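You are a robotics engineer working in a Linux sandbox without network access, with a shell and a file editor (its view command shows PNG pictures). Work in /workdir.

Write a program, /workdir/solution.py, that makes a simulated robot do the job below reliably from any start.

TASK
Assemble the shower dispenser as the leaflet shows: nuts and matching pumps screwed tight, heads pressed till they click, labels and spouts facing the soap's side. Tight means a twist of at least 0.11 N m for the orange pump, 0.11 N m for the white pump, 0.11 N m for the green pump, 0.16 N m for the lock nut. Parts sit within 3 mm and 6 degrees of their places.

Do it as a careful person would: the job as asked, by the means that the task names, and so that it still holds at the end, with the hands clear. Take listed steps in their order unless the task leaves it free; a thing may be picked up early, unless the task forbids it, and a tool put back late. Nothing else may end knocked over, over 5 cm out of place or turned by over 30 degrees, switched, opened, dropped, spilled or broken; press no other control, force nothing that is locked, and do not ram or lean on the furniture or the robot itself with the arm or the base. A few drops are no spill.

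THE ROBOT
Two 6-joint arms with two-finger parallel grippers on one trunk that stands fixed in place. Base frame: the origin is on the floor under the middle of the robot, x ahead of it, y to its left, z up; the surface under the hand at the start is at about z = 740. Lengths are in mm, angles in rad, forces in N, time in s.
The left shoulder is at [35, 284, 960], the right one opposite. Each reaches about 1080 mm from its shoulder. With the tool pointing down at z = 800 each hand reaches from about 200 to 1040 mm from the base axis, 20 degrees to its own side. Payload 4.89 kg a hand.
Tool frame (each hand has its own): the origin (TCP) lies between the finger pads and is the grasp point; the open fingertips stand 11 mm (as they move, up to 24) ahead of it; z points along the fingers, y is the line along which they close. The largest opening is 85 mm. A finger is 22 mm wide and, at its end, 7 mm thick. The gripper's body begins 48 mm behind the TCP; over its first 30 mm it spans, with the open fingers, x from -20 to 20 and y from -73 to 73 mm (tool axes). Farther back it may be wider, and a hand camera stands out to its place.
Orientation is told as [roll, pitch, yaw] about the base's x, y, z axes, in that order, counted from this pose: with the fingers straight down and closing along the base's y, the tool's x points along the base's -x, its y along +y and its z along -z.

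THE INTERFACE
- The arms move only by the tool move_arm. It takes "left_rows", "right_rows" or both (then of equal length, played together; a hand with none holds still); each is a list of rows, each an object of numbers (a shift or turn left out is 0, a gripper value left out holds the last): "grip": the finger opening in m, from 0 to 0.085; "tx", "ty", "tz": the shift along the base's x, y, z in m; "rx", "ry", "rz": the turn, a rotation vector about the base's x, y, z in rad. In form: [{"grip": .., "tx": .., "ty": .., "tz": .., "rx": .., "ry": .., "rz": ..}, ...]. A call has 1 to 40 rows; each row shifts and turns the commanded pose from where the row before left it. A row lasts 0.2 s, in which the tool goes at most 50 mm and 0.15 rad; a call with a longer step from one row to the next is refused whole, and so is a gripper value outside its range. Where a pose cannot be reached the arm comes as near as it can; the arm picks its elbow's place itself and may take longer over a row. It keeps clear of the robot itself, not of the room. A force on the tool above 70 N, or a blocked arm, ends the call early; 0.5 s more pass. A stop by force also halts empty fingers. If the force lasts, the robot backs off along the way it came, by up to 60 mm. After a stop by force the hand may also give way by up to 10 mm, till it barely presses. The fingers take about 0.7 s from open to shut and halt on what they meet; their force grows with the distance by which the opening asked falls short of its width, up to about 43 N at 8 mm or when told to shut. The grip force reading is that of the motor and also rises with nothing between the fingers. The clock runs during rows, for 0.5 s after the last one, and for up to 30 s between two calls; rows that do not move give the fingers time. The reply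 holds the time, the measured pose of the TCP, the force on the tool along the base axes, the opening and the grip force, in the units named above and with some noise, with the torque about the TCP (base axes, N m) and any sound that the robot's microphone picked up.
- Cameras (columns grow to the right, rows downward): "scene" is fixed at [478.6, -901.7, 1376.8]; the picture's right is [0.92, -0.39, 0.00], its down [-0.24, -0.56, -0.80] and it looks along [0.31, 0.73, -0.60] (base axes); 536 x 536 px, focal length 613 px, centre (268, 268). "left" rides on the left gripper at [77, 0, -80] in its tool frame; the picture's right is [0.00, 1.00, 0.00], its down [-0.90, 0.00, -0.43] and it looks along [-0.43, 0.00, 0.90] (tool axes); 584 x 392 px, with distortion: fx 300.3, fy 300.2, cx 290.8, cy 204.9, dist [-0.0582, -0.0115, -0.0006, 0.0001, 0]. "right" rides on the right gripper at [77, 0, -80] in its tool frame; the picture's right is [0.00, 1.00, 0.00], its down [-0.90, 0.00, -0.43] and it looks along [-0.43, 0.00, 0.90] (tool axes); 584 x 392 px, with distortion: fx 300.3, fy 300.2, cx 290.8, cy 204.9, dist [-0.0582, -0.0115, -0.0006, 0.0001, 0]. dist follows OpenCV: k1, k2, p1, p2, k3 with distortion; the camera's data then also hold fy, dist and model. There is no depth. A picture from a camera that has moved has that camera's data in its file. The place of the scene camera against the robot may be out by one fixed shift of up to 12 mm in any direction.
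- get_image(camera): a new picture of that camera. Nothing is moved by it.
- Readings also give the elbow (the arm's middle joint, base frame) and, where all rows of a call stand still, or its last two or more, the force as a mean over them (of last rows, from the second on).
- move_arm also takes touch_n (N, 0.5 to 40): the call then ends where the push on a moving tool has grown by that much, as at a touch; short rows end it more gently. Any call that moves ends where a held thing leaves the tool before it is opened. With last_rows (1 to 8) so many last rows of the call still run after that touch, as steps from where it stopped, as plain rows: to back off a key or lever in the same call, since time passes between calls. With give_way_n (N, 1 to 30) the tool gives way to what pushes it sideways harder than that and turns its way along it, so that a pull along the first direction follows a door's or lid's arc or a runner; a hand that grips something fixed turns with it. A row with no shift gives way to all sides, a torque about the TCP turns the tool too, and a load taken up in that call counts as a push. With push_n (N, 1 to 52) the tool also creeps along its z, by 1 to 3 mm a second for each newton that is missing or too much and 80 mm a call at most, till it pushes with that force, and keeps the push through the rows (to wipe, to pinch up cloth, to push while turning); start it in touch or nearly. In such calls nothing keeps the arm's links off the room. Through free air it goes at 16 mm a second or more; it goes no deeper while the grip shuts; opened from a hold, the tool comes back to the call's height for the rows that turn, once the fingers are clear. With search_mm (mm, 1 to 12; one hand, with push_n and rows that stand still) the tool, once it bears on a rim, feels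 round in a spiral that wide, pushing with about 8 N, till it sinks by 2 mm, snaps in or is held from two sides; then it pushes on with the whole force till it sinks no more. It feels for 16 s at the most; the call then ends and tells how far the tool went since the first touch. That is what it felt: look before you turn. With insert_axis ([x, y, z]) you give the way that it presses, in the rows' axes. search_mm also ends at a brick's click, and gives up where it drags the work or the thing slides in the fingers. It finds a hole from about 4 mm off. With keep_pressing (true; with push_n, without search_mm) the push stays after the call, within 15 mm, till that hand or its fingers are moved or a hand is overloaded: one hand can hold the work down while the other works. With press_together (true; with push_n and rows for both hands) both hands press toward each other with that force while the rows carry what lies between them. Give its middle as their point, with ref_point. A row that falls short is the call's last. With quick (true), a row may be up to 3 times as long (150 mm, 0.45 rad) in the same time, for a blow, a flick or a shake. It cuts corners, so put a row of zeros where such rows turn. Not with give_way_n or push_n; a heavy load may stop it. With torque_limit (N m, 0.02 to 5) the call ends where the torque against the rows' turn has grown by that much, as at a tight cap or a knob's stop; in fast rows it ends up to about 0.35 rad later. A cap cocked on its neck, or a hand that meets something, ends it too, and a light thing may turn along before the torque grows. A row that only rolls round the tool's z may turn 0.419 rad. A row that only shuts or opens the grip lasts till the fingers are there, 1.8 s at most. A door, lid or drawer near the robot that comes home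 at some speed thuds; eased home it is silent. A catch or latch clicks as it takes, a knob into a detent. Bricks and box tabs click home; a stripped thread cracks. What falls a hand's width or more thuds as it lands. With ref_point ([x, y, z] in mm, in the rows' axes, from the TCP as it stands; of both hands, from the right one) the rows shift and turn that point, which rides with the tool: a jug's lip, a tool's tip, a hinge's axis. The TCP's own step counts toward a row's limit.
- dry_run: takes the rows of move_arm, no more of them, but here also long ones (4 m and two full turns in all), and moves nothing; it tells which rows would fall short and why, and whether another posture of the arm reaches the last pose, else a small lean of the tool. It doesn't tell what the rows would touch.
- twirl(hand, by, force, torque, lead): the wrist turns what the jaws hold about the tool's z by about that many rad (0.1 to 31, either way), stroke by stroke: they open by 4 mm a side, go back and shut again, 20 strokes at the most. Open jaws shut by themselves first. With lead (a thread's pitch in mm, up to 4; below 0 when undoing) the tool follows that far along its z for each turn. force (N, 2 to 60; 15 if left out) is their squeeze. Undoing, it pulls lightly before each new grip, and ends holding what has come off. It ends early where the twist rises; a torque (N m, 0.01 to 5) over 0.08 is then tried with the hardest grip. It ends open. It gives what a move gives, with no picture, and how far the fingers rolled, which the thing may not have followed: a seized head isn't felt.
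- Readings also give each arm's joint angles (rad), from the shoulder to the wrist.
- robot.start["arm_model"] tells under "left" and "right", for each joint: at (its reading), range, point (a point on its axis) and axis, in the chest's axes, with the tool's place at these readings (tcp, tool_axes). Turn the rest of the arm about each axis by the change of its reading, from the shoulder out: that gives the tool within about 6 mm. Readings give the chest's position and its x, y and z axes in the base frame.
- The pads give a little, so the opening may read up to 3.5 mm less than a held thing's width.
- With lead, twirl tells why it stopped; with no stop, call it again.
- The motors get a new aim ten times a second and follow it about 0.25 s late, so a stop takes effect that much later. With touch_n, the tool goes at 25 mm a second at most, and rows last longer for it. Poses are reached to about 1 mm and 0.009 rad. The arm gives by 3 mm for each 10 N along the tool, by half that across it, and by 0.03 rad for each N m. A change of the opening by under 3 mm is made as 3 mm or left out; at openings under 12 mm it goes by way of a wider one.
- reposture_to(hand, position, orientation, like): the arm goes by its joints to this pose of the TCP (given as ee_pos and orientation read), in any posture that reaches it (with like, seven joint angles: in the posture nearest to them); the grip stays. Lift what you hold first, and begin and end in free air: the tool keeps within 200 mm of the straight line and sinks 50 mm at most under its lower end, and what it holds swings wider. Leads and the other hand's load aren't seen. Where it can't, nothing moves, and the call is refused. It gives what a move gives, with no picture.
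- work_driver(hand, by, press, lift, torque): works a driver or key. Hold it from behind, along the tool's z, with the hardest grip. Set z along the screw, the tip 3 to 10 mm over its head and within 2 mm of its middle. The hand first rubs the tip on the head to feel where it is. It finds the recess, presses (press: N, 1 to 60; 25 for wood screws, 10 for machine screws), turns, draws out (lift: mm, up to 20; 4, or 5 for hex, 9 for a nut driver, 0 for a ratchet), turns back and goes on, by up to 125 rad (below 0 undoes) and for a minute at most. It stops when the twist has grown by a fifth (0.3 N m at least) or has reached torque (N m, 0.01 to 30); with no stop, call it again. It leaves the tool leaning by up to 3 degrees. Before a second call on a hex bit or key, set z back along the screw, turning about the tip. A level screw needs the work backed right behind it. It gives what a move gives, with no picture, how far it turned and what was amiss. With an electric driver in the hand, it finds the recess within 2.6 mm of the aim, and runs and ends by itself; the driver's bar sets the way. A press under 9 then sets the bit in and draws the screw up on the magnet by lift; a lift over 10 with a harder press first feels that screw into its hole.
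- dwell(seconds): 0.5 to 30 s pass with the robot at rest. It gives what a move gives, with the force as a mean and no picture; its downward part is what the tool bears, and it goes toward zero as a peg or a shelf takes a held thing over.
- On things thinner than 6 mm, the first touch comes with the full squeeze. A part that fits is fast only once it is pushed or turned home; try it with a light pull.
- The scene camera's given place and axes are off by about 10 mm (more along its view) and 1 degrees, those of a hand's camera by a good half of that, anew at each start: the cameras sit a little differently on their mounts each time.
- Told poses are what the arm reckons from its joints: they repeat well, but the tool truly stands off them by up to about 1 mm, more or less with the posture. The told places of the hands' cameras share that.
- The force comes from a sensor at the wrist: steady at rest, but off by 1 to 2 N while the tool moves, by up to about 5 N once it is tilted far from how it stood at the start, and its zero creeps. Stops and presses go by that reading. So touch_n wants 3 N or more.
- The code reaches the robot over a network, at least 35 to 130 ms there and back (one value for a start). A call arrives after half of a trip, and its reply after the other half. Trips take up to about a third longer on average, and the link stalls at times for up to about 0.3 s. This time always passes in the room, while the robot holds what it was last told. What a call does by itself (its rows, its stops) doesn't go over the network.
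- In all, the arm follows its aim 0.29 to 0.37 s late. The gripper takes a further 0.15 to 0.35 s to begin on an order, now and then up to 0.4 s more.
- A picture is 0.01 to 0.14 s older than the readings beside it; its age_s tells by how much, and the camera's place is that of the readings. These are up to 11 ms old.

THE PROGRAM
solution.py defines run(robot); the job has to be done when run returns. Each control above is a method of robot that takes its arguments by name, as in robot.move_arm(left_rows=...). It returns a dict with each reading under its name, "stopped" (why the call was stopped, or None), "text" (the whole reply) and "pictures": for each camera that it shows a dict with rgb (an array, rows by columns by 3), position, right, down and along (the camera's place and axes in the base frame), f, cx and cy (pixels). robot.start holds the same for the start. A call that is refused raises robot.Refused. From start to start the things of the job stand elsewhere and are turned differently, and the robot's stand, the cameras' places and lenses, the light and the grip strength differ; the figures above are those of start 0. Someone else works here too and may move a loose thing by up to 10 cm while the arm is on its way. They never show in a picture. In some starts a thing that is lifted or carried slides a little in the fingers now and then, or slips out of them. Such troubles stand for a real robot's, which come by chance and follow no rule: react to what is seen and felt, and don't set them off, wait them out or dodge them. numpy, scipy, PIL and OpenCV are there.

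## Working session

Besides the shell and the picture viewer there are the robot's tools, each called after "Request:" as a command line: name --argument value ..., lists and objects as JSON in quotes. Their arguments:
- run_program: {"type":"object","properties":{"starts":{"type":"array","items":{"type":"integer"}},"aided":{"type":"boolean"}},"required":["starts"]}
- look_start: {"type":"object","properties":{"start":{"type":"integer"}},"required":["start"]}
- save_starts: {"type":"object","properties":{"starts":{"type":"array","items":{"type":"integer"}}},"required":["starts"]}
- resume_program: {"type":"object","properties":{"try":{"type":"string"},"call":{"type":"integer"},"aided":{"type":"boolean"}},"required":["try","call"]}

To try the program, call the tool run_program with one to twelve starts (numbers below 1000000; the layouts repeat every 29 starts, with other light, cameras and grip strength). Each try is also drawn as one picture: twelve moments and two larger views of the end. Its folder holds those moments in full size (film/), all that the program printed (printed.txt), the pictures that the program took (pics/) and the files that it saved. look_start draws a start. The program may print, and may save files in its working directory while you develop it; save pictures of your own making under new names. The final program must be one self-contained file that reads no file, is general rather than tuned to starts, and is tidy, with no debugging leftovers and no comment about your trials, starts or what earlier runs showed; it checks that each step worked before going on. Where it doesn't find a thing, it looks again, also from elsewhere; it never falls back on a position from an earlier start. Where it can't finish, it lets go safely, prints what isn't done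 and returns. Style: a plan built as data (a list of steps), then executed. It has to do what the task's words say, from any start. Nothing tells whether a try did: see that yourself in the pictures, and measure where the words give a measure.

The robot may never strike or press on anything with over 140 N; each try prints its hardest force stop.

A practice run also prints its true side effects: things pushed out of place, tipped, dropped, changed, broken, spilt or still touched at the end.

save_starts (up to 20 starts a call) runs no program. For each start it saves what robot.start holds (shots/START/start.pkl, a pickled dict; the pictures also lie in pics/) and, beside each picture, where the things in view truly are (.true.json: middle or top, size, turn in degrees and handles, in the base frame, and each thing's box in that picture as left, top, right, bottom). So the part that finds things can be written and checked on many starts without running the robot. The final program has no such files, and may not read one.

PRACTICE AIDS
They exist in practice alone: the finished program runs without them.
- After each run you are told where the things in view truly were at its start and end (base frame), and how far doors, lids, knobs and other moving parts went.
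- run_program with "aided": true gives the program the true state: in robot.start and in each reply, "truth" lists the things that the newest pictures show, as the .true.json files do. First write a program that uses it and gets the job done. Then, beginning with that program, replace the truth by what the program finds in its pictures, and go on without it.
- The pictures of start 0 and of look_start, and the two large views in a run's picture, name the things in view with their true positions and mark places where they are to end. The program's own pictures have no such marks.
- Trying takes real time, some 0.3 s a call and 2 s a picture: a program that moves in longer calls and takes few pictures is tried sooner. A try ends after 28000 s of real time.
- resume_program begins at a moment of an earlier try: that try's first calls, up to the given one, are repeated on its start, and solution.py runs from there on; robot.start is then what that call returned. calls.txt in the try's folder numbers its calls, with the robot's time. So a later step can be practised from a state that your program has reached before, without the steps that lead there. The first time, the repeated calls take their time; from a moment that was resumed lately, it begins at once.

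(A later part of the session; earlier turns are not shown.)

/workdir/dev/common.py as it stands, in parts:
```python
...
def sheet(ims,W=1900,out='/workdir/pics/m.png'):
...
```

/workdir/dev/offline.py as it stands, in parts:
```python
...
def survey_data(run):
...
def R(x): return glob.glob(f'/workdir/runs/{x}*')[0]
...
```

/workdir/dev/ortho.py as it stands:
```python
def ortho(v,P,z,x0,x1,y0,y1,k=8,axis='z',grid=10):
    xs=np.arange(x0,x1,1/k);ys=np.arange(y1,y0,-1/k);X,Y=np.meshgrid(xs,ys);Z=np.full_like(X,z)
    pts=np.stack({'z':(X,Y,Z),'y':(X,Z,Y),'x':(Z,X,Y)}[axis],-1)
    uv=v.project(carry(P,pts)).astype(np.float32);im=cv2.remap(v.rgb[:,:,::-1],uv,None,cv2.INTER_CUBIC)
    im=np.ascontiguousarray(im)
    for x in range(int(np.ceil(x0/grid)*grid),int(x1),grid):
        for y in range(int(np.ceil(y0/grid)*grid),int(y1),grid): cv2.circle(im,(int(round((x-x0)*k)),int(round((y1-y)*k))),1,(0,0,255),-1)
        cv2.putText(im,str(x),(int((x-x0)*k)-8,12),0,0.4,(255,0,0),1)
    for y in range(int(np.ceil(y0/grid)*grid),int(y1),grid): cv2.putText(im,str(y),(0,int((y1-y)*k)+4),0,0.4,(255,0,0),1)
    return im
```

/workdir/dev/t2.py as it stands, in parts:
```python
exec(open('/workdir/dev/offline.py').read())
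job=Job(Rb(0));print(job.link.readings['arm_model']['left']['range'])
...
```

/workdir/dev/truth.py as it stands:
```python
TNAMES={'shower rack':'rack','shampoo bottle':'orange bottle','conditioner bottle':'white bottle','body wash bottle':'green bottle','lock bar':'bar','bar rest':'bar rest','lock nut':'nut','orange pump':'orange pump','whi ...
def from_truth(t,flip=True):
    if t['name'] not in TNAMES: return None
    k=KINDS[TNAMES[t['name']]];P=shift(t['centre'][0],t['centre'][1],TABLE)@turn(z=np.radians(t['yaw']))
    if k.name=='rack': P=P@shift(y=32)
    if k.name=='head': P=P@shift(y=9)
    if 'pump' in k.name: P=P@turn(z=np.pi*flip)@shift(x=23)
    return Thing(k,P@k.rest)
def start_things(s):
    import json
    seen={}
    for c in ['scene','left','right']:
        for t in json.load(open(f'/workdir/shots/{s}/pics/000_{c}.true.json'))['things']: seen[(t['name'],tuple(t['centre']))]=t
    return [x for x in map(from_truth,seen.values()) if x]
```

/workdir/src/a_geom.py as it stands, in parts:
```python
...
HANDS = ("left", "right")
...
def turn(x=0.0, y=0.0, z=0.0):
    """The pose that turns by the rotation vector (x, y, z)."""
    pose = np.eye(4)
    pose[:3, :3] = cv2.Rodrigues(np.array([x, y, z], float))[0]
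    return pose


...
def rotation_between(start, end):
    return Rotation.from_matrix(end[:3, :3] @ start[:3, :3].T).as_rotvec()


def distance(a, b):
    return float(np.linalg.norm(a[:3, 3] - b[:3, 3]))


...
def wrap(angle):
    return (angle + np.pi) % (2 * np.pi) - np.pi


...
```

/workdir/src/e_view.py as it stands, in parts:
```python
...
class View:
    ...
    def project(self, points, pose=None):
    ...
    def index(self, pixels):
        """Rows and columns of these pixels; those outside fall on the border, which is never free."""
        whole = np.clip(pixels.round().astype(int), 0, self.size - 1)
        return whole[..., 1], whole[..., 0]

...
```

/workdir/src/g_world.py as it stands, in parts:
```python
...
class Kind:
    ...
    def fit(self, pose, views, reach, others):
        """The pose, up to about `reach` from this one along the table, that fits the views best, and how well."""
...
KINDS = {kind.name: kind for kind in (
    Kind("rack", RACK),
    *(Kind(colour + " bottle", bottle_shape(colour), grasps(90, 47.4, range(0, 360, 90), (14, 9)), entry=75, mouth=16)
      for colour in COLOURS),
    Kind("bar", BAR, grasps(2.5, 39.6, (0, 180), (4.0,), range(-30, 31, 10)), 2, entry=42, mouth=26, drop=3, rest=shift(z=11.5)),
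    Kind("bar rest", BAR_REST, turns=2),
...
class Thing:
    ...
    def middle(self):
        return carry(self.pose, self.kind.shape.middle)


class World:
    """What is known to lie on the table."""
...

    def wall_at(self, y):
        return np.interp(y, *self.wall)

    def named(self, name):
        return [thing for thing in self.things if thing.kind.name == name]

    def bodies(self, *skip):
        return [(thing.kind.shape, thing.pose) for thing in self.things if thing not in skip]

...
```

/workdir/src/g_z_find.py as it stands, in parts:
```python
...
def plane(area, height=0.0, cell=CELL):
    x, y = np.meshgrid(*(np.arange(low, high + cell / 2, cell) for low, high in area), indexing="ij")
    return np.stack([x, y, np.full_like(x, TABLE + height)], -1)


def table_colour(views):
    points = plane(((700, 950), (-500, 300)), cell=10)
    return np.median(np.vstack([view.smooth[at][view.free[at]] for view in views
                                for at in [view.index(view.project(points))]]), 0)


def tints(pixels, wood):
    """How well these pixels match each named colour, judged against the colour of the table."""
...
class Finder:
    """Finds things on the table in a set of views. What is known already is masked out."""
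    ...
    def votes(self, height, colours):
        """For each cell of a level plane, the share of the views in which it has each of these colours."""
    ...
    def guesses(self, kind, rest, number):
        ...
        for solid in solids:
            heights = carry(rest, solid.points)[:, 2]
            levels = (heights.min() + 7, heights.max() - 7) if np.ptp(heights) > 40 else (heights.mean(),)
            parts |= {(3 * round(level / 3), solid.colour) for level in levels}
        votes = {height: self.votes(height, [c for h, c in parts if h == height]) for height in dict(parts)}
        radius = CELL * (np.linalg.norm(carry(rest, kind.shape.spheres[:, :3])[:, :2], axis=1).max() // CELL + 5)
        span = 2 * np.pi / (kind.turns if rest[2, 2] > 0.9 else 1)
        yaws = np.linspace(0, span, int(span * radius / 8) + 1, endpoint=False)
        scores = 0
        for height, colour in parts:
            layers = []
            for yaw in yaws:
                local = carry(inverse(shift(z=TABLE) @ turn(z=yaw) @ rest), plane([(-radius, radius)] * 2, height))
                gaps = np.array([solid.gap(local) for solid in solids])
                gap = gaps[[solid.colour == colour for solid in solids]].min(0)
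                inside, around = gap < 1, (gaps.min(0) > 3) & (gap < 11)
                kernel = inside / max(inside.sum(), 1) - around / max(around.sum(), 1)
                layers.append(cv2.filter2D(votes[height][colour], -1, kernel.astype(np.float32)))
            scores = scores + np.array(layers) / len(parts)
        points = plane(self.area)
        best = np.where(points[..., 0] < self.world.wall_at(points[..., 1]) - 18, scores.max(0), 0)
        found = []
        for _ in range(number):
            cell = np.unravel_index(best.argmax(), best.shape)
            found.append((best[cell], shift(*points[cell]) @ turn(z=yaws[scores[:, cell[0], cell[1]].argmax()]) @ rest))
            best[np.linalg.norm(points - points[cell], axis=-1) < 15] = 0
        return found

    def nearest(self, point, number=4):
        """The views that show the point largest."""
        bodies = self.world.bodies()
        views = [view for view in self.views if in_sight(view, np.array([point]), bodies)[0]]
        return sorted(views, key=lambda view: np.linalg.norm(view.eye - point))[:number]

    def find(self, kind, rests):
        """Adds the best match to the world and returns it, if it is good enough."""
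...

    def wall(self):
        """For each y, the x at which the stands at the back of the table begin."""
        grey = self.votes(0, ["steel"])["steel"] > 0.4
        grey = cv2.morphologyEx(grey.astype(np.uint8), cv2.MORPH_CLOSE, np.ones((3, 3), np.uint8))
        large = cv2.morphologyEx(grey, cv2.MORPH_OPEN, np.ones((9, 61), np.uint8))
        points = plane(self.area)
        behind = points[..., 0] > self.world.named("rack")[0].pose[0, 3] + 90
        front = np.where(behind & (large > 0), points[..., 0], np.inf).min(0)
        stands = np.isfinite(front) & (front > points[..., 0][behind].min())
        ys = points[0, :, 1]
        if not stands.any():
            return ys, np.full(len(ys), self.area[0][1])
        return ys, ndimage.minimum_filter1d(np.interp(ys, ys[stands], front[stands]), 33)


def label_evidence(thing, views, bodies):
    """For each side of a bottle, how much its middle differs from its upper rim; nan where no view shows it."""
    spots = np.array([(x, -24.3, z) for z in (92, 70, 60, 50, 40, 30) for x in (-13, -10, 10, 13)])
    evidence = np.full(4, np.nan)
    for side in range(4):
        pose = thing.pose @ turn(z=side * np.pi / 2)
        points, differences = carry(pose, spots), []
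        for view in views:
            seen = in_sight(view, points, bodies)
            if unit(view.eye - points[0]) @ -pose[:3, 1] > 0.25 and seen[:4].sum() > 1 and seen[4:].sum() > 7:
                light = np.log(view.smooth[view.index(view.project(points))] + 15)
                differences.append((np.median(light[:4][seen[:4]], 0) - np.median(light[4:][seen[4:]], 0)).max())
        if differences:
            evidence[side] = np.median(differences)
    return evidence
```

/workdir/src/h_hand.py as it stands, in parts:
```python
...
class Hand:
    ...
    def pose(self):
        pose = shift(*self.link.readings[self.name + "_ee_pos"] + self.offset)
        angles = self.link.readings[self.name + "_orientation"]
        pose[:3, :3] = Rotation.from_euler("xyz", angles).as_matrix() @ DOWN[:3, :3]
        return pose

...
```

Request:
run_program --starts '[87,88,89,90,91,92,93,94,95,96,97,98]' --aided true

```text
start 87: the program ran to its end; ended at 67 s after 50 calls; force stops 0; side effects: none; picture: runs/019_start87/film.png
truly, at the start (base frame, mm): shower rack middle [781.0, -106.0, 803.0], turned -82.0 degrees; shampoo bottle middle [740.0, -596.0, 803.0], turned 176.0 degrees; conditioner bottle middle [840.0, -535.0, 803.0], turned 175.0 degrees; body wash bottle middle [792.0, -391.0, 803.0], turned -164.0 degrees; lock bar middle [662.0, 96.0, 754.0], turned -87.0 degrees; teal soap dish middle [856.0, 133.0, 748.0], turned -107.0 degrees; pink soap middle [766.0, 179.0, 751.0], turned -94.0 degrees; orange pump middle [790.0, -467.0, 754.0], turned 179.0 degrees; pump head middle [776.0, 275.0, 750.0], turned 79.0 degrees; white pump middle [889.0, -371.0, 754.0], turned -144.0 degrees; pump head middle [957.0, 153.0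, 750.0], turned -133.0 degrees; green pump middle [639.0, -104.0, 754.0], turned 138.0 degrees; pump head middle [960.0, -84.0, 750.0], turned -150.0 degrees; lock nut middle [641.0, -274.0, 747.0], turned 53.0 degrees; lock nut middle [608.0, 12.0, 747.0], turned 89.0 degrees; bar rest middle [662.0, 96.0, 746.0], turned -87.0 degrees
truly, at the end (base frame, mm): shower rack middle [781.0, -106.0, 803.0], turned -82.0 degrees; shampoo bottle middle [740.0, -596.0, 803.0], turned 176.0 degrees; conditioner bottle middle [840.0, -535.0, 803.0], turned 175.0 degrees; body wash bottle middle [792.0, -391.0, 803.0], turned -164.0 degrees; lock bar middle [662.0, 96.0, 754.0], turned -87.0 degrees; teal soap dish middle [856.0, 133.0, 748.0], turned -107.0 degrees; pink soap middle [766.0, 179.0, 751.0], turned -94.0 degrees; orange pump middle [790.0, -467.0, 754.0], turned 179.0 degrees; pump head middle [776.0, 275.0, 750.0], turned 79.0 degrees; white pump middle [889.0, -371.0, 754.0], turned -144.0 degrees; pump head middle [957.0, 153.0, 750.0], turned -133.0 degrees; green pump middle [639.0, -104.0, 754.0], turned 138.0 degrees; pump head middle [960.0, -84.0, 750.0], turned -150.0 degrees; lock nut middle [641.0, -274.0, 747.0], turned 53.0 degrees; lock nut middle [608.0, 12.0, 747.0], turned 89.0 degrees; leaflet middle [1119.0, 45.0, 873.0], turned -90.0 degrees

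start 88: the program ran to its end; ended at 66 s after 50 calls; force stops 0; side effects: none; picture: runs/019_start88/film.png
truly, at the start (base frame, mm): shower rack middle [763.0, -115.0, 803.0], turned -90.0 degrees; shampoo bottle middle [862.0, -357.0, 803.0], turned 35.0 degrees; conditioner bottle middle [919.0, -225.0, 803.0], turned -27.0 degrees; body wash bottle middle [761.0, -556.0, 803.0], turned 69.0 degrees; lock bar middle [645.0, 75.0, 754.0], turned -93.0 degrees; teal soap dish middle [805.0, 235.0, 748.0], turned -142.0 degrees; pink soap middle [904.0, -115.0, 751.0], turned 70.0 degrees; orange pump middle [750.0, -426.0, 754.0], turned 178.0 degrees; pump head middle [724.0, 139.0, 750.0], turned 21.0 degrees; white pump middle [672.0, -142.0, 754.0], turned 23.0 degrees; pump head middle [887.0, -5.0, 750.0], turned 147.0 degrees; green pump middle [882.0, -529.0, 754.0], turned 38.0 degrees; pump head middle [900.0, 161.0, 750.0], turned -63.0 degrees; lock nut middle [835.0, 103.0, 747.0], turned -55.0 degrees; lock nut middle [628.0, -103.0, 747.0], turned 31.0 degrees; pump holder middle [707.0, -410.0, 777.0], turned -125.0 degrees
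truly, at the end (base frame, mm): shower rack middle [763.0, -115.0, 803.0], turned -90.0 degrees; shampoo bottle middle [862.0, -357.0, 803.0], turned 35.0 degrees; conditioner bottle middle [919.0, -225.0, 803.0], turned -27.0 degrees; body wash bottle middle [761.0, -556.0, 803.0], turned 69.0 degrees; lock bar middle [645.0, 75.0, 754.0], turned -93.0 degrees; teal soap dish middle [805.0, 235.0, 748.0], turned -142.0 degrees; pink soap middle [904.0, -115.0, 751.0], turned 70.0 degrees; orange pump middle [750.0, -426.0, 754.0], turned 178.0 degrees; pump head middle [724.0, 139.0, 750.0], turned 21.0 degrees; white pump middle [672.0, -142.0, 754.0], turned 23.0 degrees; pump head middle [887.0, -5.0, 750.0], turned 147.0 degrees; green pump middle [882.0, -529.0, 754.0], turned 38.0 degrees; pump head middle [900.0, 161.0, 750.0], turned -63.0 degrees; lock nut middle [835.0, 103.0, 747.0], turned -55.0 degrees; lock nut middle [628.0, -103.0, 747.0], turned 31.0 degrees; leaflet middle [1073.0, 61.0, 873.0], turned -90.0 degrees

start 89: the program ran to its end; ended at 71 s after 50 calls; force stops 0; side effects: none; picture: runs/019_start89/film.png
truly, at the start (base frame, mm): shower rack middle [763.0, -65.0, 803.0], turned -90.0 degrees; shampoo bottle middle [903.0, -489.0, 803.0], turned 83.0 degrees; conditioner bottle middle [709.0, -489.0, 803.0], turned 142.0 degrees; body wash bottle middle [880.0, -396.0, 803.0], turned -101.0 degrees; lock bar middle [642.0, 121.0, 754.0], turned -92.0 degrees; teal soap dish middle [846.0, 221.0, 748.0], turned -173.0 degrees; pink soap middle [905.0, -26.0, 751.0], turned -133.0 degrees; orange pump middle [815.0, -341.0, 754.0], turned -44.0 degrees; pump head middle [900.0, 51.0, 750.0],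 turned -6.0 degrees; white pump middle [932.0, -223.0, 754.0], turned 55.0 degrees; pump head middle [828.0, 148.0, 750.0], turned 127.0 degrees; green pump middle [853.0, -137.0, 754.0], turned 177.0 degrees; pump head middle [719.0, 213.0, 750.0], turned 6.0 degrees; lock nut middle [662.0, -203.0, 747.0], turned -168.0 degrees; lock nut middle [886.0, -164.0, 747.0], turned 2.0 degrees; pump holder middle [695.0, -345.0, 777.0], turned -90.0 degrees
truly, at the end (base frame, mm): shower rack middle [763.0, -65.0, 803.0], turned -90.0 degrees; shampoo bottle middle [903.0, -489.0, 803.0], turned 83.0 degrees; conditioner bottle middle [709.0, -489.0, 803.0], turned 142.0 degrees; body wash bottle middle [880.0, -396.0, 803.0], turned -101.0 degrees; lock bar middle [642.0, 121.0, 754.0], turned -92.0 degrees; teal soap dish middle [846.0, 221.0, 748.0], turned -173.0 degrees; pink soap middle [905.0, -26.0, 751.0], turned -133.0 degrees; orange pump middle [815.0, -341.0, 754.0], turned -44.0 degrees; pump head middle [900.0, 51.0, 750.0], turned -6.0 degrees; white pump middle [932.0, -223.0, 754.0], turned 55.0 degrees; pump head middle [828.0, 148.0, 750.0], turned 127.0 degrees; green pump middle [853.0, -137.0, 754.0], turned 177.0 degrees; pump head middle [719.0, 213.0, 750.0], turned 6.0 degrees; lock nut middle [662.0, -203.0, 747.0], turned -168.0 degrees; lock nut middle [886.0, -164.0, 747.0], turned 2.0 degrees; leaflet middle [1087.0, 98.0, 873.0], turned -96.0 degrees

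start 90: the program ran to its end; ended at 69 s after 50 calls; force stops 0; side effects: none; picture: runs/019_start90/film.png
truly, at the start (base frame, mm): shower rack middle [763.0, 35.0, 803.0], turned -90.0 degrees; shampoo bottle middle [793.0, -248.0, 803.0], turned 16.0 degrees; conditioner bottle middle [906.0, -320.0, 803.0], turned -43.0 degrees; body wash bottle middle [693.0, -418.0, 803.0], turned -68.0 degrees; lock bar middle [656.0, 273.0, 754.0], turned -90.0 degrees; teal soap dish middle [845.0, 243.0, 748.0], turned 167.0 degrees; pink soap middle [909.0, 59.0, 751.0], turned -16.0 degrees; orange pump middle [616.0, -334.0, 755.0], turned 72.0 degrees; pump head middle [744.0, 233.0, 750.0], turned -80.0 degrees; white pump middle [663.0, -93.0, 754.0], turned -174.0 degrees; pump head middle [943.0, 248.0, 750.0], turned -160.0 degrees; green pump middle [932.0, -192.0, 754.0], turned -136.0 degrees; pump head middle [849.0, 333.0, 750.0], turned -46.0 degrees; lock nut middle [652.0, 49.0, 747.0], turned 121.0 degrees; lock nut middle [639.0, -6.0, 747.0], turned 85.0 degrees; bar rest middle [656.0, 273.0, 746.0], turned -90.0 degrees
truly, at the end (base frame, mm): shower rack middle [763.0, 35.0, 803.0], turned -90.0 degrees; shampoo bottle middle [793.0, -248.0, 803.0], turned 16.0 degrees; conditioner bottle middle [906.0, -320.0, 803.0], turned -43.0 degrees; body wash bottle middle [693.0, -418.0, 803.0], turned -68.0 degrees; lock bar middle [656.0, 273.0, 754.0], turned -90.0 degrees; teal soap dish middle [845.0, 243.0, 748.0], turned 167.0 degrees; pink soap middle [909.0, 59.0, 751.0], turned -16.0 degrees; orange pump middle [616.0, -334.0, 755.0], turned 72.0 degrees; pump head middle [744.0, 233.0, 750.0], turned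 -80.0 degrees; white pump middle [663.0, -93.0, 754.0], turned -174.0 degrees; pump head middle [943.0, 248.0, 750.0], turned -160.0 degrees; green pump middle [932.0, -192.0, 754.0], turned -136.0 degrees; pump head middle [849.0, 333.0, 750.0], turned -46.0 degrees; lock nut middle [652.0, 49.0, 747.0], turned 121.0 degrees; lock nut middle [639.0, -6.0, 747.0], turned 85.0 degrees; leaflet middle [1107.0, 185.0, 873.0], turned -90.0 degrees

start 91: the program ran to its end; ended at 71 s after 50 calls; force stops 0; side effects: none; picture: runs/019_start91/film.png
truly, at the start (base frame, mm): shower rack middle [763.0, -115.0, 803.0], turned -90.0 degrees; shampoo bottle middle [928.0, -386.0, 803.0], turned -61.0 degrees; conditioner bottle middle [861.0, -501.0, 803.0], turned -77.0 degrees; body wash bottle middle [910.0, -244.0, 803.0], turned 6.0 degrees; lock bar middle [651.0, 131.0, 754.0], turned -84.0 degrees; teal soap dish middle [795.0, 151.0, 748.0], turned 82.0 degrees; pink soap middle [646.0, -82.0, 751.0], turned -167.0 degrees; orange pump middle [805.0, -364.0, 754.0], turned 115.0 degrees; pump head middle [879.0, -17.0, 750.0], turned 165.0 degrees; white pump middle [905.0, -314.0, 754.0], turned -135.0 degrees; pump head middle [899.0, 168.0, 750.0], turned -93.0 degrees; green pump middle [753.0, -371.0, 754.0], turned 64.0 degrees; pump head middle [899.0, 40.0, 750.0], turned 71.0 degrees; lock nut middle [876.0, -84.0, 747.0], turned -10.0 degrees; lock nut middle [925.0, -303.0, 747.0], turned -130.0 degrees; bar rest middle [651.0, 131.0, 746.0], turned -84.0 degrees
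truly, at the end (base frame, mm): shower rack middle [763.0, -115.0, 803.0], turned -90.0 degrees; shampoo bottle middle [928.0, -386.0, 803.0], turned -61.0 degrees; conditioner bottle middle [861.0, -501.0, 803.0], turned -77.0 degrees; body wash bottle middle [910.0, -244.0, 803.0], turned 6.0 degrees; lock bar middle [651.0, 131.0, 754.0], turned -84.0 degrees; teal soap dish middle [795.0, 151.0, 748.0], turned 82.0 degrees; pink soap middle [646.0, -82.0, 751.0], turned -167.0 degrees; orange pump middle [805.0, -364.0, 754.0], turned 115.0 degrees; pump head middle [879.0, -17.0, 750.0], turned 165.0 degrees; white pump middle [905.0, -314.0, 754.0], turned -135.0 degrees; pump head middle [899.0, 168.0, 750.0], turned -93.0 degrees; green pump middle [753.0, -371.0, 754.0], turned 64.0 degrees; pump head middle [899.0, 40.0, 750.0], turned 71.0 degrees; lock nut middle [876.0, -84.0, 747.0], turned -10.0 degrees; lock nut middle [925.0, -303.0, 747.0], turned -130.0 degrees; leaflet middle [1084.0, 37.0, 873.0], turned -91.0 degrees

start 92: the program ran to its end; ended at 66 s after 50 calls; force stops 0; side effects: none; picture: runs/019_start92/film.png
truly, at the start (base frame, mm): shower rack middle [763.0, -15.0, 803.0], turned -90.0 degrees; shampoo bottle middle [734.0, -425.0, 803.0], turned 79.0 degrees; conditioner bottle middle [903.0, -453.0, 803.0], turned 19.0 degrees; body wash bottle middle [637.0, 20.0, 803.0], turned 15.0 degrees; lock bar middle [670.0, 207.0, 754.0], turned -90.0 degrees; teal soap dish middle [903.0, 262.0, 748.0], turned 131.0 degrees; pink soap middle [926.0, 3.0, 751.0], turned -148.0 degrees; orange pump middle [902.0, -284.0, 754.0], turned -93.0 degrees; pump head middle [818.0, 293.0, 750.0], turned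 89.0 degrees; white pump middle [773.0, -358.0, 754.0], turned 133.0 degrees; pump head middle [902.0, 181.0, 750.0], turned 69.0 degrees; green pump middle [655.0, -79.0, 754.0], turned 129.0 degrees; pump head middle [906.0, 80.0, 750.0], turned 43.0 degrees; lock nut middle [867.0, -167.0, 747.0], turned 82.0 degrees; lock nut middle [635.0, -437.0, 747.0], turned 174.0 degrees; pump holder middle [698.0, -283.0, 777.0], turned -85.0 degrees
truly, at the end (base frame, mm): shower rack middle [763.0, -15.0, 803.0], turned -90.0 degrees; shampoo bottle middle [734.0, -425.0, 803.0], turned 79.0 degrees; conditioner bottle middle [903.0, -453.0, 803.0], turned 19.0 degrees; body wash bottle middle [637.0, 20.0, 803.0], turned 15.0 degrees; lock bar middle [670.0, 207.0, 754.0], turned -90.0 degrees; teal soap dish middle [903.0, 262.0, 748.0], turned 131.0 degrees; pink soap middle [926.0, 3.0, 751.0], turned -148.0 degrees; orange pump middle [902.0, -284.0, 754.0], turned -93.0 degrees; pump head middle [818.0, 293.0, 750.0], turned 89.0 degrees; white pump middle [773.0, -358.0, 754.0], turned 133.0 degrees; pump head middle [902.0, 181.0, 750.0], turned 69.0 degrees; green pump middle [655.0, -79.0, 754.0], turned 129.0 degrees; pump head middle [906.0, 80.0, 750.0], turned 43.0 degrees; lock nut middle [867.0, -167.0, 747.0], turned 82.0 degrees; lock nut middle [635.0, -437.0, 747.0], turned 174.0 degrees; leaflet middle [1109.0, 139.0, 873.0], turned -95.0 degrees

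start 93: the program ran to its end; ended at 69 s after 50 calls; force stops 0; side effects: none; picture: runs/019_start93/film.png
truly, at the start (base frame, mm): shower rack middle [770.0, 47.0, 803.0], turned -93.0 degrees; shampoo bottle middle [785.0, -167.0, 803.0], turned -51.0 degrees; conditioner bottle middle [894.0, -89.0, 803.0], turned -59.0 degrees; body wash bottle middle [869.0, -250.0, 803.0], turned -99.0 degrees; lock bar middle [666.0, 249.0, 754.0], turned -91.0 degrees; teal soap dish middle [864.0, 366.0, 748.0], turned 66.0 degrees; pink soap middle [907.0, 11.0, 751.0], turned -82.0 degrees; orange pump middle [877.0, -351.0, 754.0], turned -150.0 degrees; pump head middle [890.0, 104.0, 750.0], turned -171.0 degrees; white pump middle [732.0, -364.0, 754.0], turned -12.0 degrees; pump head middle [909.0, 281.0, 750.0], turned -28.0 degrees; green pump middle [624.0, -153.0, 754.0], turned -68.0 degrees; pump head middle [747.0, 329.0, 750.0], turned -23.0 degrees; lock nut middle [649.0, -413.0, 747.0], turned 108.0 degrees; lock nut middle [657.0, 56.0, 747.0], turned -23.0 degrees; bar rest middle [666.0, 249.0, 746.0], turned -91.0 degrees
truly, at the end (base frame, mm): shower rack middle [770.0, 47.0, 803.0], turned -93.0 degrees; shampoo bottle middle [785.0, -167.0, 803.0], turned -51.0 degrees; conditioner bottle middle [894.0, -89.0, 803.0], turned -59.0 degrees; body wash bottle middle [869.0, -250.0, 803.0], turned -99.0 degrees; lock bar middle [666.0, 249.0, 754.0], turned -91.0 degrees; teal soap dish middle [864.0, 366.0, 748.0], turned 66.0 degrees; pink soap middle [907.0, 11.0, 751.0], turned -82.0 degrees; orange pump middle [877.0, -351.0, 754.0], turned -150.0 degrees; pump head middle [890.0, 104.0, 750.0],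 turned -171.0 degrees; white pump middle [732.0, -364.0, 754.0], turned -12.0 degrees; pump head middle [909.0, 281.0, 750.0], turned -28.0 degrees; green pump middle [624.0, -153.0, 754.0], turned -68.0 degrees; pump head middle [747.0, 329.0, 750.0], turned -23.0 degrees; lock nut middle [649.0, -413.0, 747.0], turned 108.0 degrees; lock nut middle [657.0, 56.0, 747.0], turned -23.0 degrees; leaflet middle [1099.0, 191.0, 873.0], turned -84.0 degrees

start 94: the program ran to its end; ended at 67 s after 50 calls; force stops 0; side effects: none; picture: runs/019_start94/film.png
truly, at the start (base frame, mm): shower rack middle [871.0, -113.0, 803.0], turned -91.0 degrees; shampoo bottle middle [1024.0, -242.0, 803.0], turned -26.0 degrees; conditioner bottle middle [834.0, -552.0, 803.0], turned -52.0 degrees; body wash bottle middle [879.0, -368.0, 803.0], turned 67.0 degrees; lock bar middle [753.0, 113.0, 754.0], turned -90.0 degrees; teal soap dish middle [889.0, 141.0, 748.0], turned 22.0 degrees; pink soap middle [1003.0, -79.0, 751.0], turned -141.0 degrees; orange pump middle [713.0, -461.0, 754.0], turned -127.0 degrees; pump head middle [985.0, 22.0, 750.0], turned 4.0 degrees; white pump middle [751.0, -201.0, 754.0], turned 180.0 degrees; pump head middle [889.0, 220.0, 750.0], turned 9.0 degrees; green pump middle [975.0, -545.0, 754.0], turned -85.0 degrees; pump head middle [750.0, -72.0, 750.0], turned 68.0 degrees; lock nut middle [759.0, -134.0, 747.0], turned 171.0 degrees; lock nut middle [710.0, -297.0, 747.0], turned 87.0 degrees; bar rest middle [753.0, 113.0, 746.0], turned -90.0 degrees
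truly, at the end (base frame, mm): shower rack middle [871.0, -113.0, 803.0], turned -91.0 degrees; shampoo bottle middle [1024.0, -242.0, 803.0], turned -26.0 degrees; conditioner bottle middle [834.0, -552.0, 803.0], turned -52.0 degrees; body wash bottle middle [879.0, -368.0, 803.0], turned 67.0 degrees; lock bar middle [753.0, 113.0, 754.0], turned -90.0 degrees; teal soap dish middle [889.0, 141.0, 748.0], turned 22.0 degrees; pink soap middle [1003.0, -79.0, 751.0], turned -141.0 degrees; orange pump middle [713.0, -461.0, 754.0], turned -127.0 degrees; pump head middle [985.0, 22.0, 750.0], turned 4.0 degrees; white pump middle [751.0, -201.0, 754.0], turned 180.0 degrees; pump head middle [889.0, 220.0, 750.0], turned 9.0 degrees; green pump middle [975.0, -545.0, 754.0], turned -85.0 degrees; pump head middle [750.0, -72.0, 750.0], turned 68.0 degrees; lock nut middle [759.0, -134.0, 747.0], turned 171.0 degrees; lock nut middle [710.0, -297.0, 747.0], turned 87.0 degrees; bar rest middle [753.0, 113.0, 746.0], turned -90.0 degrees

start 95: the program ran to its end; ended at 68 s after 50 calls; force stops 0; side effects: none; picture: runs/019_start95/film.png
truly, at the start (base frame, mm): shower rack middle [774.0, -102.0, 803.0], turned -91.0 degrees; shampoo bottle middle [775.0, -449.0, 803.0], turned -30.0 degrees; conditioner bottle middle [767.0, -558.0, 803.0], turned 124.0 degrees; body wash bottle middle [896.0, -423.0, 803.0], turned 35.0 degrees; lock bar middle [642.0, 112.0, 754.0], turned -92.0 degrees; teal soap dish middle [798.0, 168.0, 748.0], turned -75.0 degrees; pink soap middle [895.0, 103.0, 751.0], turned -90.0 degrees; orange pump middle [700.0, -558.0, 754.0], turned 136.0 degrees; pump head middle [943.0, 247.0, 750.0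], turned 16.0 degrees; white pump middle [595.0, -510.0, 754.0], turned -178.0 degrees; pump head middle [901.0, -84.0, 750.0], turned 150.0 degrees; green pump middle [853.0, -528.0, 754.0], turned 71.0 degrees; pump head middle [718.0, 240.0, 750.0], turned -162.0 degrees; lock nut middle [899.0, -271.0, 747.0], turned 168.0 degrees; lock nut middle [819.0, -309.0, 747.0], turned -87.0 degrees; bar rest middle [642.0, 112.0, 746.0], turned -92.0 degrees
truly, at the end (base frame, mm): shower rack middle [774.0, -102.0, 803.0], turned -91.0 degrees; shampoo bottle middle [775.0, -449.0, 803.0], turned -30.0 degrees; conditioner bottle middle [767.0, -558.0, 803.0], turned 124.0 degrees; body wash bottle middle [896.0, -423.0, 803.0], turned 35.0 degrees; lock bar middle [642.0, 112.0, 754.0], turned -92.0 degrees; teal soap dish middle [798.0, 168.0, 748.0], turned -75.0 degrees; pink soap middle [895.0, 103.0, 751.0], turned -90.0 degrees; orange pump middle [700.0, -558.0, 754.0], turned 136.0 degrees; pump head middle [943.0, 247.0, 750.0], turned 16.0 degrees; white pump middle [595.0, -510.0, 754.0], turned -178.0 degrees; pump head middle [901.0, -84.0, 750.0], turned 150.0 degrees; green pump middle [853.0, -528.0, 754.0], turned 71.0 degrees; pump head middle [718.0, 240.0, 750.0], turned -162.0 degrees; lock nut middle [899.0, -271.0, 747.0], turned 168.0 degrees; lock nut middle [819.0, -309.0, 747.0], turned -87.0 degrees; leaflet middle [1085.0, 55.0, 873.0], turned -92.0 degrees

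start 96: the program ran to its end; ended at 70 s after 50 calls; force stops 0; side effects: none; picture: runs/019_start96/film.png
truly, at the start (base frame, mm): shower rack middle [776.0, -3.0, 803.0], turned -90.0 degrees; shampoo bottle middle [882.0, -308.0, 803.0], turned 163.0 degrees; conditioner bottle middle [754.0, -477.0, 803.0], turned -142.0 degrees; body wash bottle middle [933.0, -115.0, 803.0], turned 30.0 degrees; lock bar middle [662.0, 229.0, 754.0], turned -92.0 degrees; teal soap dish middle [799.0, 236.0, 748.0], turned 161.0 degrees; pink soap middle [912.0, 181.0, 751.0], turned -90.0 degrees; orange pump middle [882.0, -410.0, 754.0], turned 54.0 degrees; pump head middle [647.0, 16.0, 750.0], turned -145.0 degrees; white pump middle [737.0, -216.0, 754.0], turned 132.0 degrees; pump head middle [941.0, 64.0, 750.0], turned -16.0 degrees; green pump middle [722.0, -265.0, 754.0], turned -31.0 degrees; pump head middle [850.0, 354.0, 750.0], turned -171.0 degrees; lock nut middle [812.0, -215.0, 747.0], turned 137.0 degrees; lock nut middle [637.0, -66.0, 747.0], turned 63.0 degrees; bar rest middle [662.0, 229.0, 746.0], turned -92.0 degrees
truly, at the end (base frame, mm): shower rack middle [776.0, -3.0, 803.0], turned -90.0 degrees; shampoo bottle middle [882.0, -308.0, 803.0], turned 163.0 degrees; conditioner bottle middle [754.0, -477.0, 803.0], turned -142.0 degrees; body wash bottle middle [933.0, -115.0, 803.0], turned 30.0 degrees; lock bar middle [662.0, 229.0, 754.0], turned -92.0 degrees; teal soap dish middle [799.0, 236.0, 748.0], turned 161.0 degrees; pink soap middle [912.0, 181.0, 751.0], turned -90.0 degrees; orange pump middle [882.0, -410.0, 754.0], turned 54.0 degrees; pump head middle [647.0, 16.0, 750.0],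 turned -145.0 degrees; white pump middle [737.0, -216.0, 754.0], turned 132.0 degrees; pump head middle [941.0, 64.0, 750.0], turned -16.0 degrees; green pump middle [722.0, -265.0, 754.0], turned -31.0 degrees; pump head middle [850.0, 354.0, 750.0], turned -171.0 degrees; lock nut middle [812.0, -215.0, 747.0], turned 137.0 degrees; lock nut middle [637.0, -66.0, 747.0], turned 63.0 degrees; leaflet middle [1097.0, 151.0, 873.0], turned -88.0 degrees

start 97: the program ran to its end; ended at 64 s after 50 calls; force stops 0; side effects: none; picture: runs/019_start97/film.png
truly, at the start (base frame, mm): shower rack middle [763.0, -15.0, 803.0], turned -90.0 degrees; shampoo bottle middle [902.0, -198.0, 803.0], turned 88.0 degrees; conditioner bottle middle [903.0, -298.0, 803.0], turned -7.0 degrees; body wash bottle middle [824.0, -227.0, 803.0], turned 158.0 degrees; lock bar middle [650.0, 219.0, 754.0], turned -87.0 degrees; teal soap dish middle [911.0, 244.0, 748.0], turned -62.0 degrees; pink soap middle [815.0, 198.0, 751.0], turned -78.0 degrees; orange pump middle [589.0, -165.0, 754.0], turned 147.0 degrees; pump head middle [809.0, 306.0, 750.0], turned -42.0 degrees; white pump middle [641.0, 6.0, 754.0], turned 7.0 degrees; pump head middle [892.0, -28.0, 750.0], turned -111.0 degrees; green pump middle [770.0, -457.0, 754.0], turned -75.0 degrees; pump head middle [927.0, 32.0, 750.0], turned -50.0 degrees; lock nut middle [944.0, -102.0, 747.0], turned 119.0 degrees; lock nut middle [647.0, -72.0, 747.0], turned -102.0 degrees; pump holder middle [668.0, -285.0, 777.0], turned -82.0 degrees
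truly, at the end (base frame, mm): shower rack middle [763.0, -15.0, 803.0], turned -90.0 degrees; shampoo bottle middle [902.0, -198.0, 803.0], turned 88.0 degrees; conditioner bottle middle [903.0, -298.0, 803.0], turned -7.0 degrees; lock bar middle [650.0, 219.0, 754.0], turned -87.0 degrees; teal soap dish middle [911.0, 244.0, 748.0], turned -62.0 degrees; pink soap middle [815.0, 198.0, 751.0], turned -78.0 degrees; orange pump middle [589.0, -165.0, 754.0], turned 147.0 degrees; pump head middle [809.0, 306.0, 750.0], turned -42.0 degrees; white pump middle [641.0, 6.0, 754.0], turned 7.0 degrees; pump head middle [892.0, -28.0, 750.0], turned -111.0 degrees; green pump middle [770.0, -457.0, 754.0], turned -75.0 degrees; pump head middle [927.0, 32.0, 750.0], turned -50.0 degrees; lock nut middle [944.0, -102.0, 747.0], turned 119.0 degrees; lock nut middle [647.0, -72.0, 747.0], turned -102.0 degrees; leaflet middle [1084.0, 155.0, 873.0], turned -90.0 degrees; bar rest middle [650.0, 219.0, 746.0], turned -87.0 degrees

start 98: the program ran to its end; ended at 71 s after 50 calls; force stops 0; side effects: none; picture: runs/019_start98/film.png
truly, at the start (base frame, mm): shower rack middle [767.0, -64.0, 803.0], turned -91.0 degrees; shampoo bottle middle [908.0, -179.0, 803.0], turned 135.0 degrees; conditioner bottle middle [732.0, -508.0, 803.0], turned -22.0 degrees; body wash bottle middle [854.0, -489.0, 803.0], turned -113.0 degrees; lock bar middle [659.0, 151.0, 754.0], turned -88.0 degrees; teal soap dish middle [888.0, 254.0, 748.0], turned 31.0 degrees; pink soap middle [836.0, 158.0, 751.0], turned 9.0 degrees; orange pump middle [633.0, -306.0, 755.0], turned -155.0 degrees; pump head middle [921.0, 95.0, 750.0], turned 73.0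 degrees; white pump middle [900.0, -324.0, 754.0], turned 175.0 degrees; pump head middle [915.0, -43.0, 750.0], turned -31.0 degrees; green pump middle [648.0, -385.0, 754.0], turned -155.0 degrees; pump head middle [745.0, 252.0, 750.0], turned -53.0 degrees; lock nut middle [733.0, 153.0, 747.0], turned 175.0 degrees; lock nut middle [652.0, -505.0, 747.0], turned 150.0 degrees; bar rest middle [659.0, 151.0, 746.0], turned -88.0 degrees
truly, at the end (base frame, mm): shower rack middle [767.0, -64.0, 803.0], turned -91.0 degrees; shampoo bottle middle [908.0, -179.0, 803.0], turned 135.0 degrees; conditioner bottle middle [732.0, -508.0, 803.0], turned -22.0 degrees; body wash bottle middle [854.0, -489.0, 803.0], turned -113.0 degrees; lock bar middle [659.0, 151.0, 754.0], turned -88.0 degrees; teal soap dish middle [888.0, 254.0, 748.0], turned 31.0 degrees; pink soap middle [836.0, 158.0, 751.0], turned 9.0 degrees; orange pump middle [633.0, -306.0, 755.0], turned -155.0 degrees; pump head middle [921.0, 95.0, 750.0], turned 73.0 degrees; white pump middle [900.0, -324.0, 754.0], turned 175.0 degrees; pump head middle [915.0, -43.0, 750.0], turned -31.0 degrees; green pump middle [648.0, -385.0, 754.0], turned -155.0 degrees; pump head middle [745.0, 252.0, 750.0], turned -53.0 degrees; lock nut middle [733.0, 153.0, 747.0], turned 175.0 degrees; lock nut middle [652.0, -505.0, 747.0], turned 150.0 degrees; leaflet middle [1091.0, 101.0, 873.0], turned -89.0 degrees
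```

```bash
cd /workdir; export OMP_NUM_THREADS=1 OPENBLAS_NUM_THREADS=1; python - <<'E'
p='src/g_z_find.py';s=open(p).read()
s=s.replace("        scores = 0\n","        scores = 1\n").replace("            scores = scores + np.array(layers) / len(parts)\n","            scores = scores * (np.array(layers).clip(0) + 0.01) ** (1 / len(parts))\n")
s=s.replace('''        best = np.where(points[..., 0] < self.world.wall_at(points[..., 1]) - 18, scores.max(0), 0)
''','''        best = scores.max(0) * ((points[..., 0] < self.world.wall_at(points[..., 1]) - 18) & (points[..., 1] > self.world.side))
''')
a=s.index('    def wall(self)');b=s.index('def label_evidence')
s=s[:a]+'''    def bounds(self):
        """Where the pale stands at the back begin, for each y, and where the pale side table begins."""
        grey = (self.votes(0, ["steel"])["steel"] > 0.4).astype(np.uint8)
        grey = cv2.morphologyEx(grey, cv2.MORPH_CLOSE, np.ones((3, 3), np.uint8))
        wide, deep = (cv2.morphologyEx(grey, cv2.MORPH_OPEN, np.ones(size, np.uint8)) > 0 for size in ((9, 61), (91, 9)))
        x, y, _ = np.moveaxis(plane(self.area), -1, 0)
        rack = self.world.named("rack")[0].pose[:3, 3]
        side = y[deep & (x < rack[0]) & (y < rack[1] - 200)].max(initial=-np.inf)
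        front = np.where(wide & (x > rack[0] + 90) & (y > side + 20), x, np.inf).min(0)
        stands = np.isfinite(front)
        front = np.interp(y[0], y[0, stands], front[stands]) if stands.any() else x[-1]
        return (y[0], ndimage.minimum_filter1d(front, 33)), side


'''+s[b:]
open(p,'w').write(s)
p='src/g_world.py';s=open(p).read()
s=s.replace("begin\n\n    def wall_at","begin\n        self.side = -np.inf  # the y at which the side table begins\n\n    def wall_at")
open(p,'w').write(s)
E
cat > dev/tfind.py <<'E'
exec(open('/workdir/dev/offline.py').read())
for r in sys.argv[1:]:
    t0=time.time();V,T=survey_data(R(r));W=World();log=[]
    def note(*a): log.append(' '.join(map(str,a)))
    for h in HANDS:
        vs=[v for v in V if v.hand==h];w=table_colour(vs)
        for v in vs: v.wood=w
    F=Finder(V,W);out=[];weak=[]
    for n in ['rack','bar','orange bottle','white bottle','green bottle','dish','soap','head','head','head','orange pump','green pump','holder','white pump','nut','nut']:
        k=KINDS[n];log.clear();t=F.find(k,[k.rest])
        if os.environ.get('V'): print('\n'.join(log))
        if t is None: out.append(n+' MISSING');continue
        if n=='bar': W.wall,W.side=F.bounds()
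        if 'bottle' in n:
            e=label_evidence(t,V,W.bodies(t))
            if np.sort(np.nan_to_num(e,nan=0.5))[-1]<0.9 or np.sort(np.nan_to_num(e,nan=0))[-2]>0.5: out.append(n[0]+str(e))
            t.pose=t.pose@turn(z=np.pi/2*np.argmax(np.nan_to_num(e,nan=0.5)))
        c=[x for q in T for f in (0,1) for x in [from_truth(q,f)] if x and x.kind is k]
        sh=k.fit(t.pose,F.nearest(t.middle),1,W.bodies(t))[1]
        if sh<0.7: weak.append(f'{n} {sh:.2f}')
        if 'pump' in n:
            q=[q for q in T if q['name']==n][0];d=np.linalg.norm(t.middle-q['centre'])
            if d>3.5: out.append(f'{n} off {d:.1f}')
            continue
        g=min(c,key=lambda x:distance(x.pose,t.pose));a=np.linalg.norm(rotation_between(g.pose,t.pose));a=abs(wrap(a*k.turns))/k.turns
        if distance(g.pose,t.pose)>3 or (a>0.08 and n!='nut'): out.append(f'{n} off {distance(g.pose,t.pose):.1f} {a:.2f}')
    print(r[4:],f'{time.time()-t0:.0f}s',out,weak,W.wall_at([-400,-200,0,200]).round(),W.side,flush=True)
    pickle.dump(dict(things=[(t.kind.name,t.pose,None) for t in W.things],wall=W.wall,table=[t.pose[:2,3] for t in W.things]),open(R(r)+'/world.pkl','wb'))
E
(python dev/tfind.py 019_start{87,88,89,90,91,92} > /tmp/a.txt 2>&1 &  python dev/tfind.py 019_start{93,94,95,96,97,98} > /tmp/b.txt 2>&1; wait); cat /tmp/a.txt /tmp/b.txt
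```

```text
start87 25s ['w[0.14 0.21 0.22 0.13]', 'white bottle off 0.4 0.79'] ['bar 0.00', 'orange bottle 0.00', 'white bottle 0.00', 'green bottle 0.00', 'dish 0.00', 'soap 0.00', 'head 0.00', 'head 0.00', 'head 0.00', 'orange pump 0.00', 'green pump 0.00', 'white pump 0.00', 'nut 0.00', 'nut 0.00'] [ 985.  985. 1025. 1025.] -647.5
start88 29s ['w[0.72 0.02 0.09 0.31]', 'white bottle off 3.0 0.89'] ['bar 0.00', 'orange bottle 0.00', 'white bottle 0.00', 'green bottle 0.00', 'dish 0.00', 'soap 0.00', 'head 0.00', 'head 0.00', 'head 0.00', 'orange pump 0.00', 'green pump 0.00', 'white pump 0.00', 'nut 0.00', 'nut 0.00'] [988. 988. 980. 980.] -647.5
start89 28s ['o[ nan 0.42 0.13  nan]', 'w[0.1  0.71 0.38 0.18]', 'white bottle off 3.1 0.24'] ['bar 0.00', 'orange bottle 0.00', 'white bottle 0.00', 'green bottle 0.00', 'dish 0.00', 'soap 0.00', 'head 0.00', 'head 0.00', 'head 0.00', 'orange pump 0.00', 'green pump 0.00', 'white pump 0.00', 'nut 0.00', 'nut 0.00'] [ 988.  988.  988. 1000.] -602.5
start90 26s ['white bottle off 2.8 0.34'] ['bar 0.00', 'orange bottle 0.00', 'white bottle 0.00', 'green bottle 0.00', 'dish 0.00', 'soap 0.00', 'head 0.00', 'head 0.00', 'head 0.00', 'orange pump 0.00', 'green pump 0.00', 'white pump 0.00', 'nut 0.00', 'nut 0.00'] [ 988.  988. 1015. 1015.] -502.5
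start91 26s ['white bottle MISSING'] ['bar 0.00', 'orange bottle 0.00', 'green bottle 0.00', 'dish 0.00', 'soap 0.00', 'head 0.00', 'head 0.00', 'head 0.00', 'orange pump 0.00', 'green pump 0.00', 'white pump 0.00', 'nut 0.00', 'nut 0.00'] [988. 988. 990. 992.] -647.5
start92 25s [] ['bar 0.00', 'orange bottle 0.00', 'white bottle 0.00', 'green bottle 0.00', 'dish 0.00', 'soap 0.00', 'head 0.00', 'head 0.00', 'head 0.00', 'orange pump 0.00', 'green pump 0.00', 'white pump 0.00', 'nut 0.00', 'nut 0.00'] [ 985.  985. 1010. 1015.] -550.0
start93 26s [] ['bar 0.00', 'orange bottle 0.00', 'white bottle 0.00', 'green bottle 0.00', 'dish 0.00', 'soap 0.00', 'head 0.00', 'head 0.00', 'head 0.00', 'orange pump 0.00', 'green pump 0.00', 'white pump 0.00', 'nut 0.00', 'nut 0.00'] [ 988.  988. 1020. 1002.] -497.5
start94 28s ['w[  nan   nan -0.04 -0.02]', 'white bottle off 260.2 1.79', 'nut MISSING'] ['bar 0.00', 'orange bottle 0.00', 'white bottle 0.00', 'green bottle 0.00', 'dish 0.00', 'soap 0.00', 'head 0.00', 'head 0.00', 'head 0.00', 'orange pump 0.00', 'green pump 0.00', 'white pump 0.00', 'nut 0.00'] [1092. 1158. 1068. 1068.] -inf
start95 27s [] ['bar 0.00', 'orange bottle 0.00', 'white bottle 0.00', 'green bottle 0.00', 'dish 0.00', 'soap 0.00', 'head 0.00', 'head 0.00', 'head 0.00', 'orange pump 0.00', 'green pump 0.00', 'white pump 0.00', 'nut 0.00', 'nut 0.00'] [988. 988. 990. 995.] -647.5
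start96 27s [] ['bar 0.00', 'orange bottle 0.00', 'white bottle 0.00', 'green bottle 0.00', 'dish 0.00', 'soap 0.00', 'head 0.00', 'head 0.00', 'orange pump 0.00', 'green pump 0.00', 'white pump 0.00', 'nut 0.00', 'nut 0.00'] [ 988.  988. 1008. 1002.] -552.5
start97 26s ['o[0.14  nan 0.15 0.26]'] ['bar 0.00', 'orange bottle 0.00', 'white bottle 0.00', 'green bottle 0.00', 'dish 0.00', 'soap 0.00', 'head 0.00', 'head 0.00', 'head 0.00', 'orange pump 0.00', 'green pump 0.00', 'white pump 0.00', 'nut 0.00', 'nut 0.00'] [988. 988. 992. 992.] -550.0
start98 26s ['w[0.05 0.18 0.07  nan]'] ['bar 0.00', 'orange bottle 0.00', 'white bottle 0.00', 'green bottle 0.00', 'dish 0.00', 'soap 0.00', 'head 0.00', 'head 0.00', 'head 0.00', 'orange pump 0.00', 'green pump 0.00', 'white pump 0.00', 'nut 0.00', 'nut 0.00'] [ 988.  988. 1000.  995.] -600.0
```

```bash
cd /workdir; export OMP_NUM_THREADS=1 OPENBLAS_NUM_THREADS=1; cat > dev/t3.py <<'E'
exec(open('/workdir/dev/offline.py').read())
name=sys.argv[1];ims=[]
for r in sys.argv[2:]:
    V,T=survey_data(R(r));g=[x for q in T for x in [from_truth(q)] if x and x.kind.name==name][0]
    for h in HANDS:
        vs=[v for v in V if v.hand==h];w=table_colour(vs)
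        for v in vs: v.wood=w
    F=Finder(V,World());vs=F.nearest(g.middle,5)
    print(r,g.kind.fit(g.pose,vs[:4],2,[])[1])
    for v in vs:
        p=v.project(g.middle[None])[0].astype(int)
        m=np.repeat((255*tints(v.smooth,v.wood)['white']).astype(np.uint8)[...,None],3,2)
        for a in (v.rgb,m):
            im=cv2.copyMakeBorder(a,150,150,150,150,0)[p[1]+70:p[1]+230,p[0]+70:p[0]+230]
            ims.append(cv2.resize(im[::-1,::-1,::-1],(190,190),interpolation=cv2.INTER_CUBIC))
sheet(ims)
E
python dev/t3.py 'white bottle' 019_start{87,88,89,90,91,94}
```

```text
019_start87 0.8697318007662835
019_start88 0.888015717092338
019_start89 0.8185745140388769
019_start90 0.9577167019027484
019_start91 0.9158878504672897
019_start94 0.7284894837476099
```

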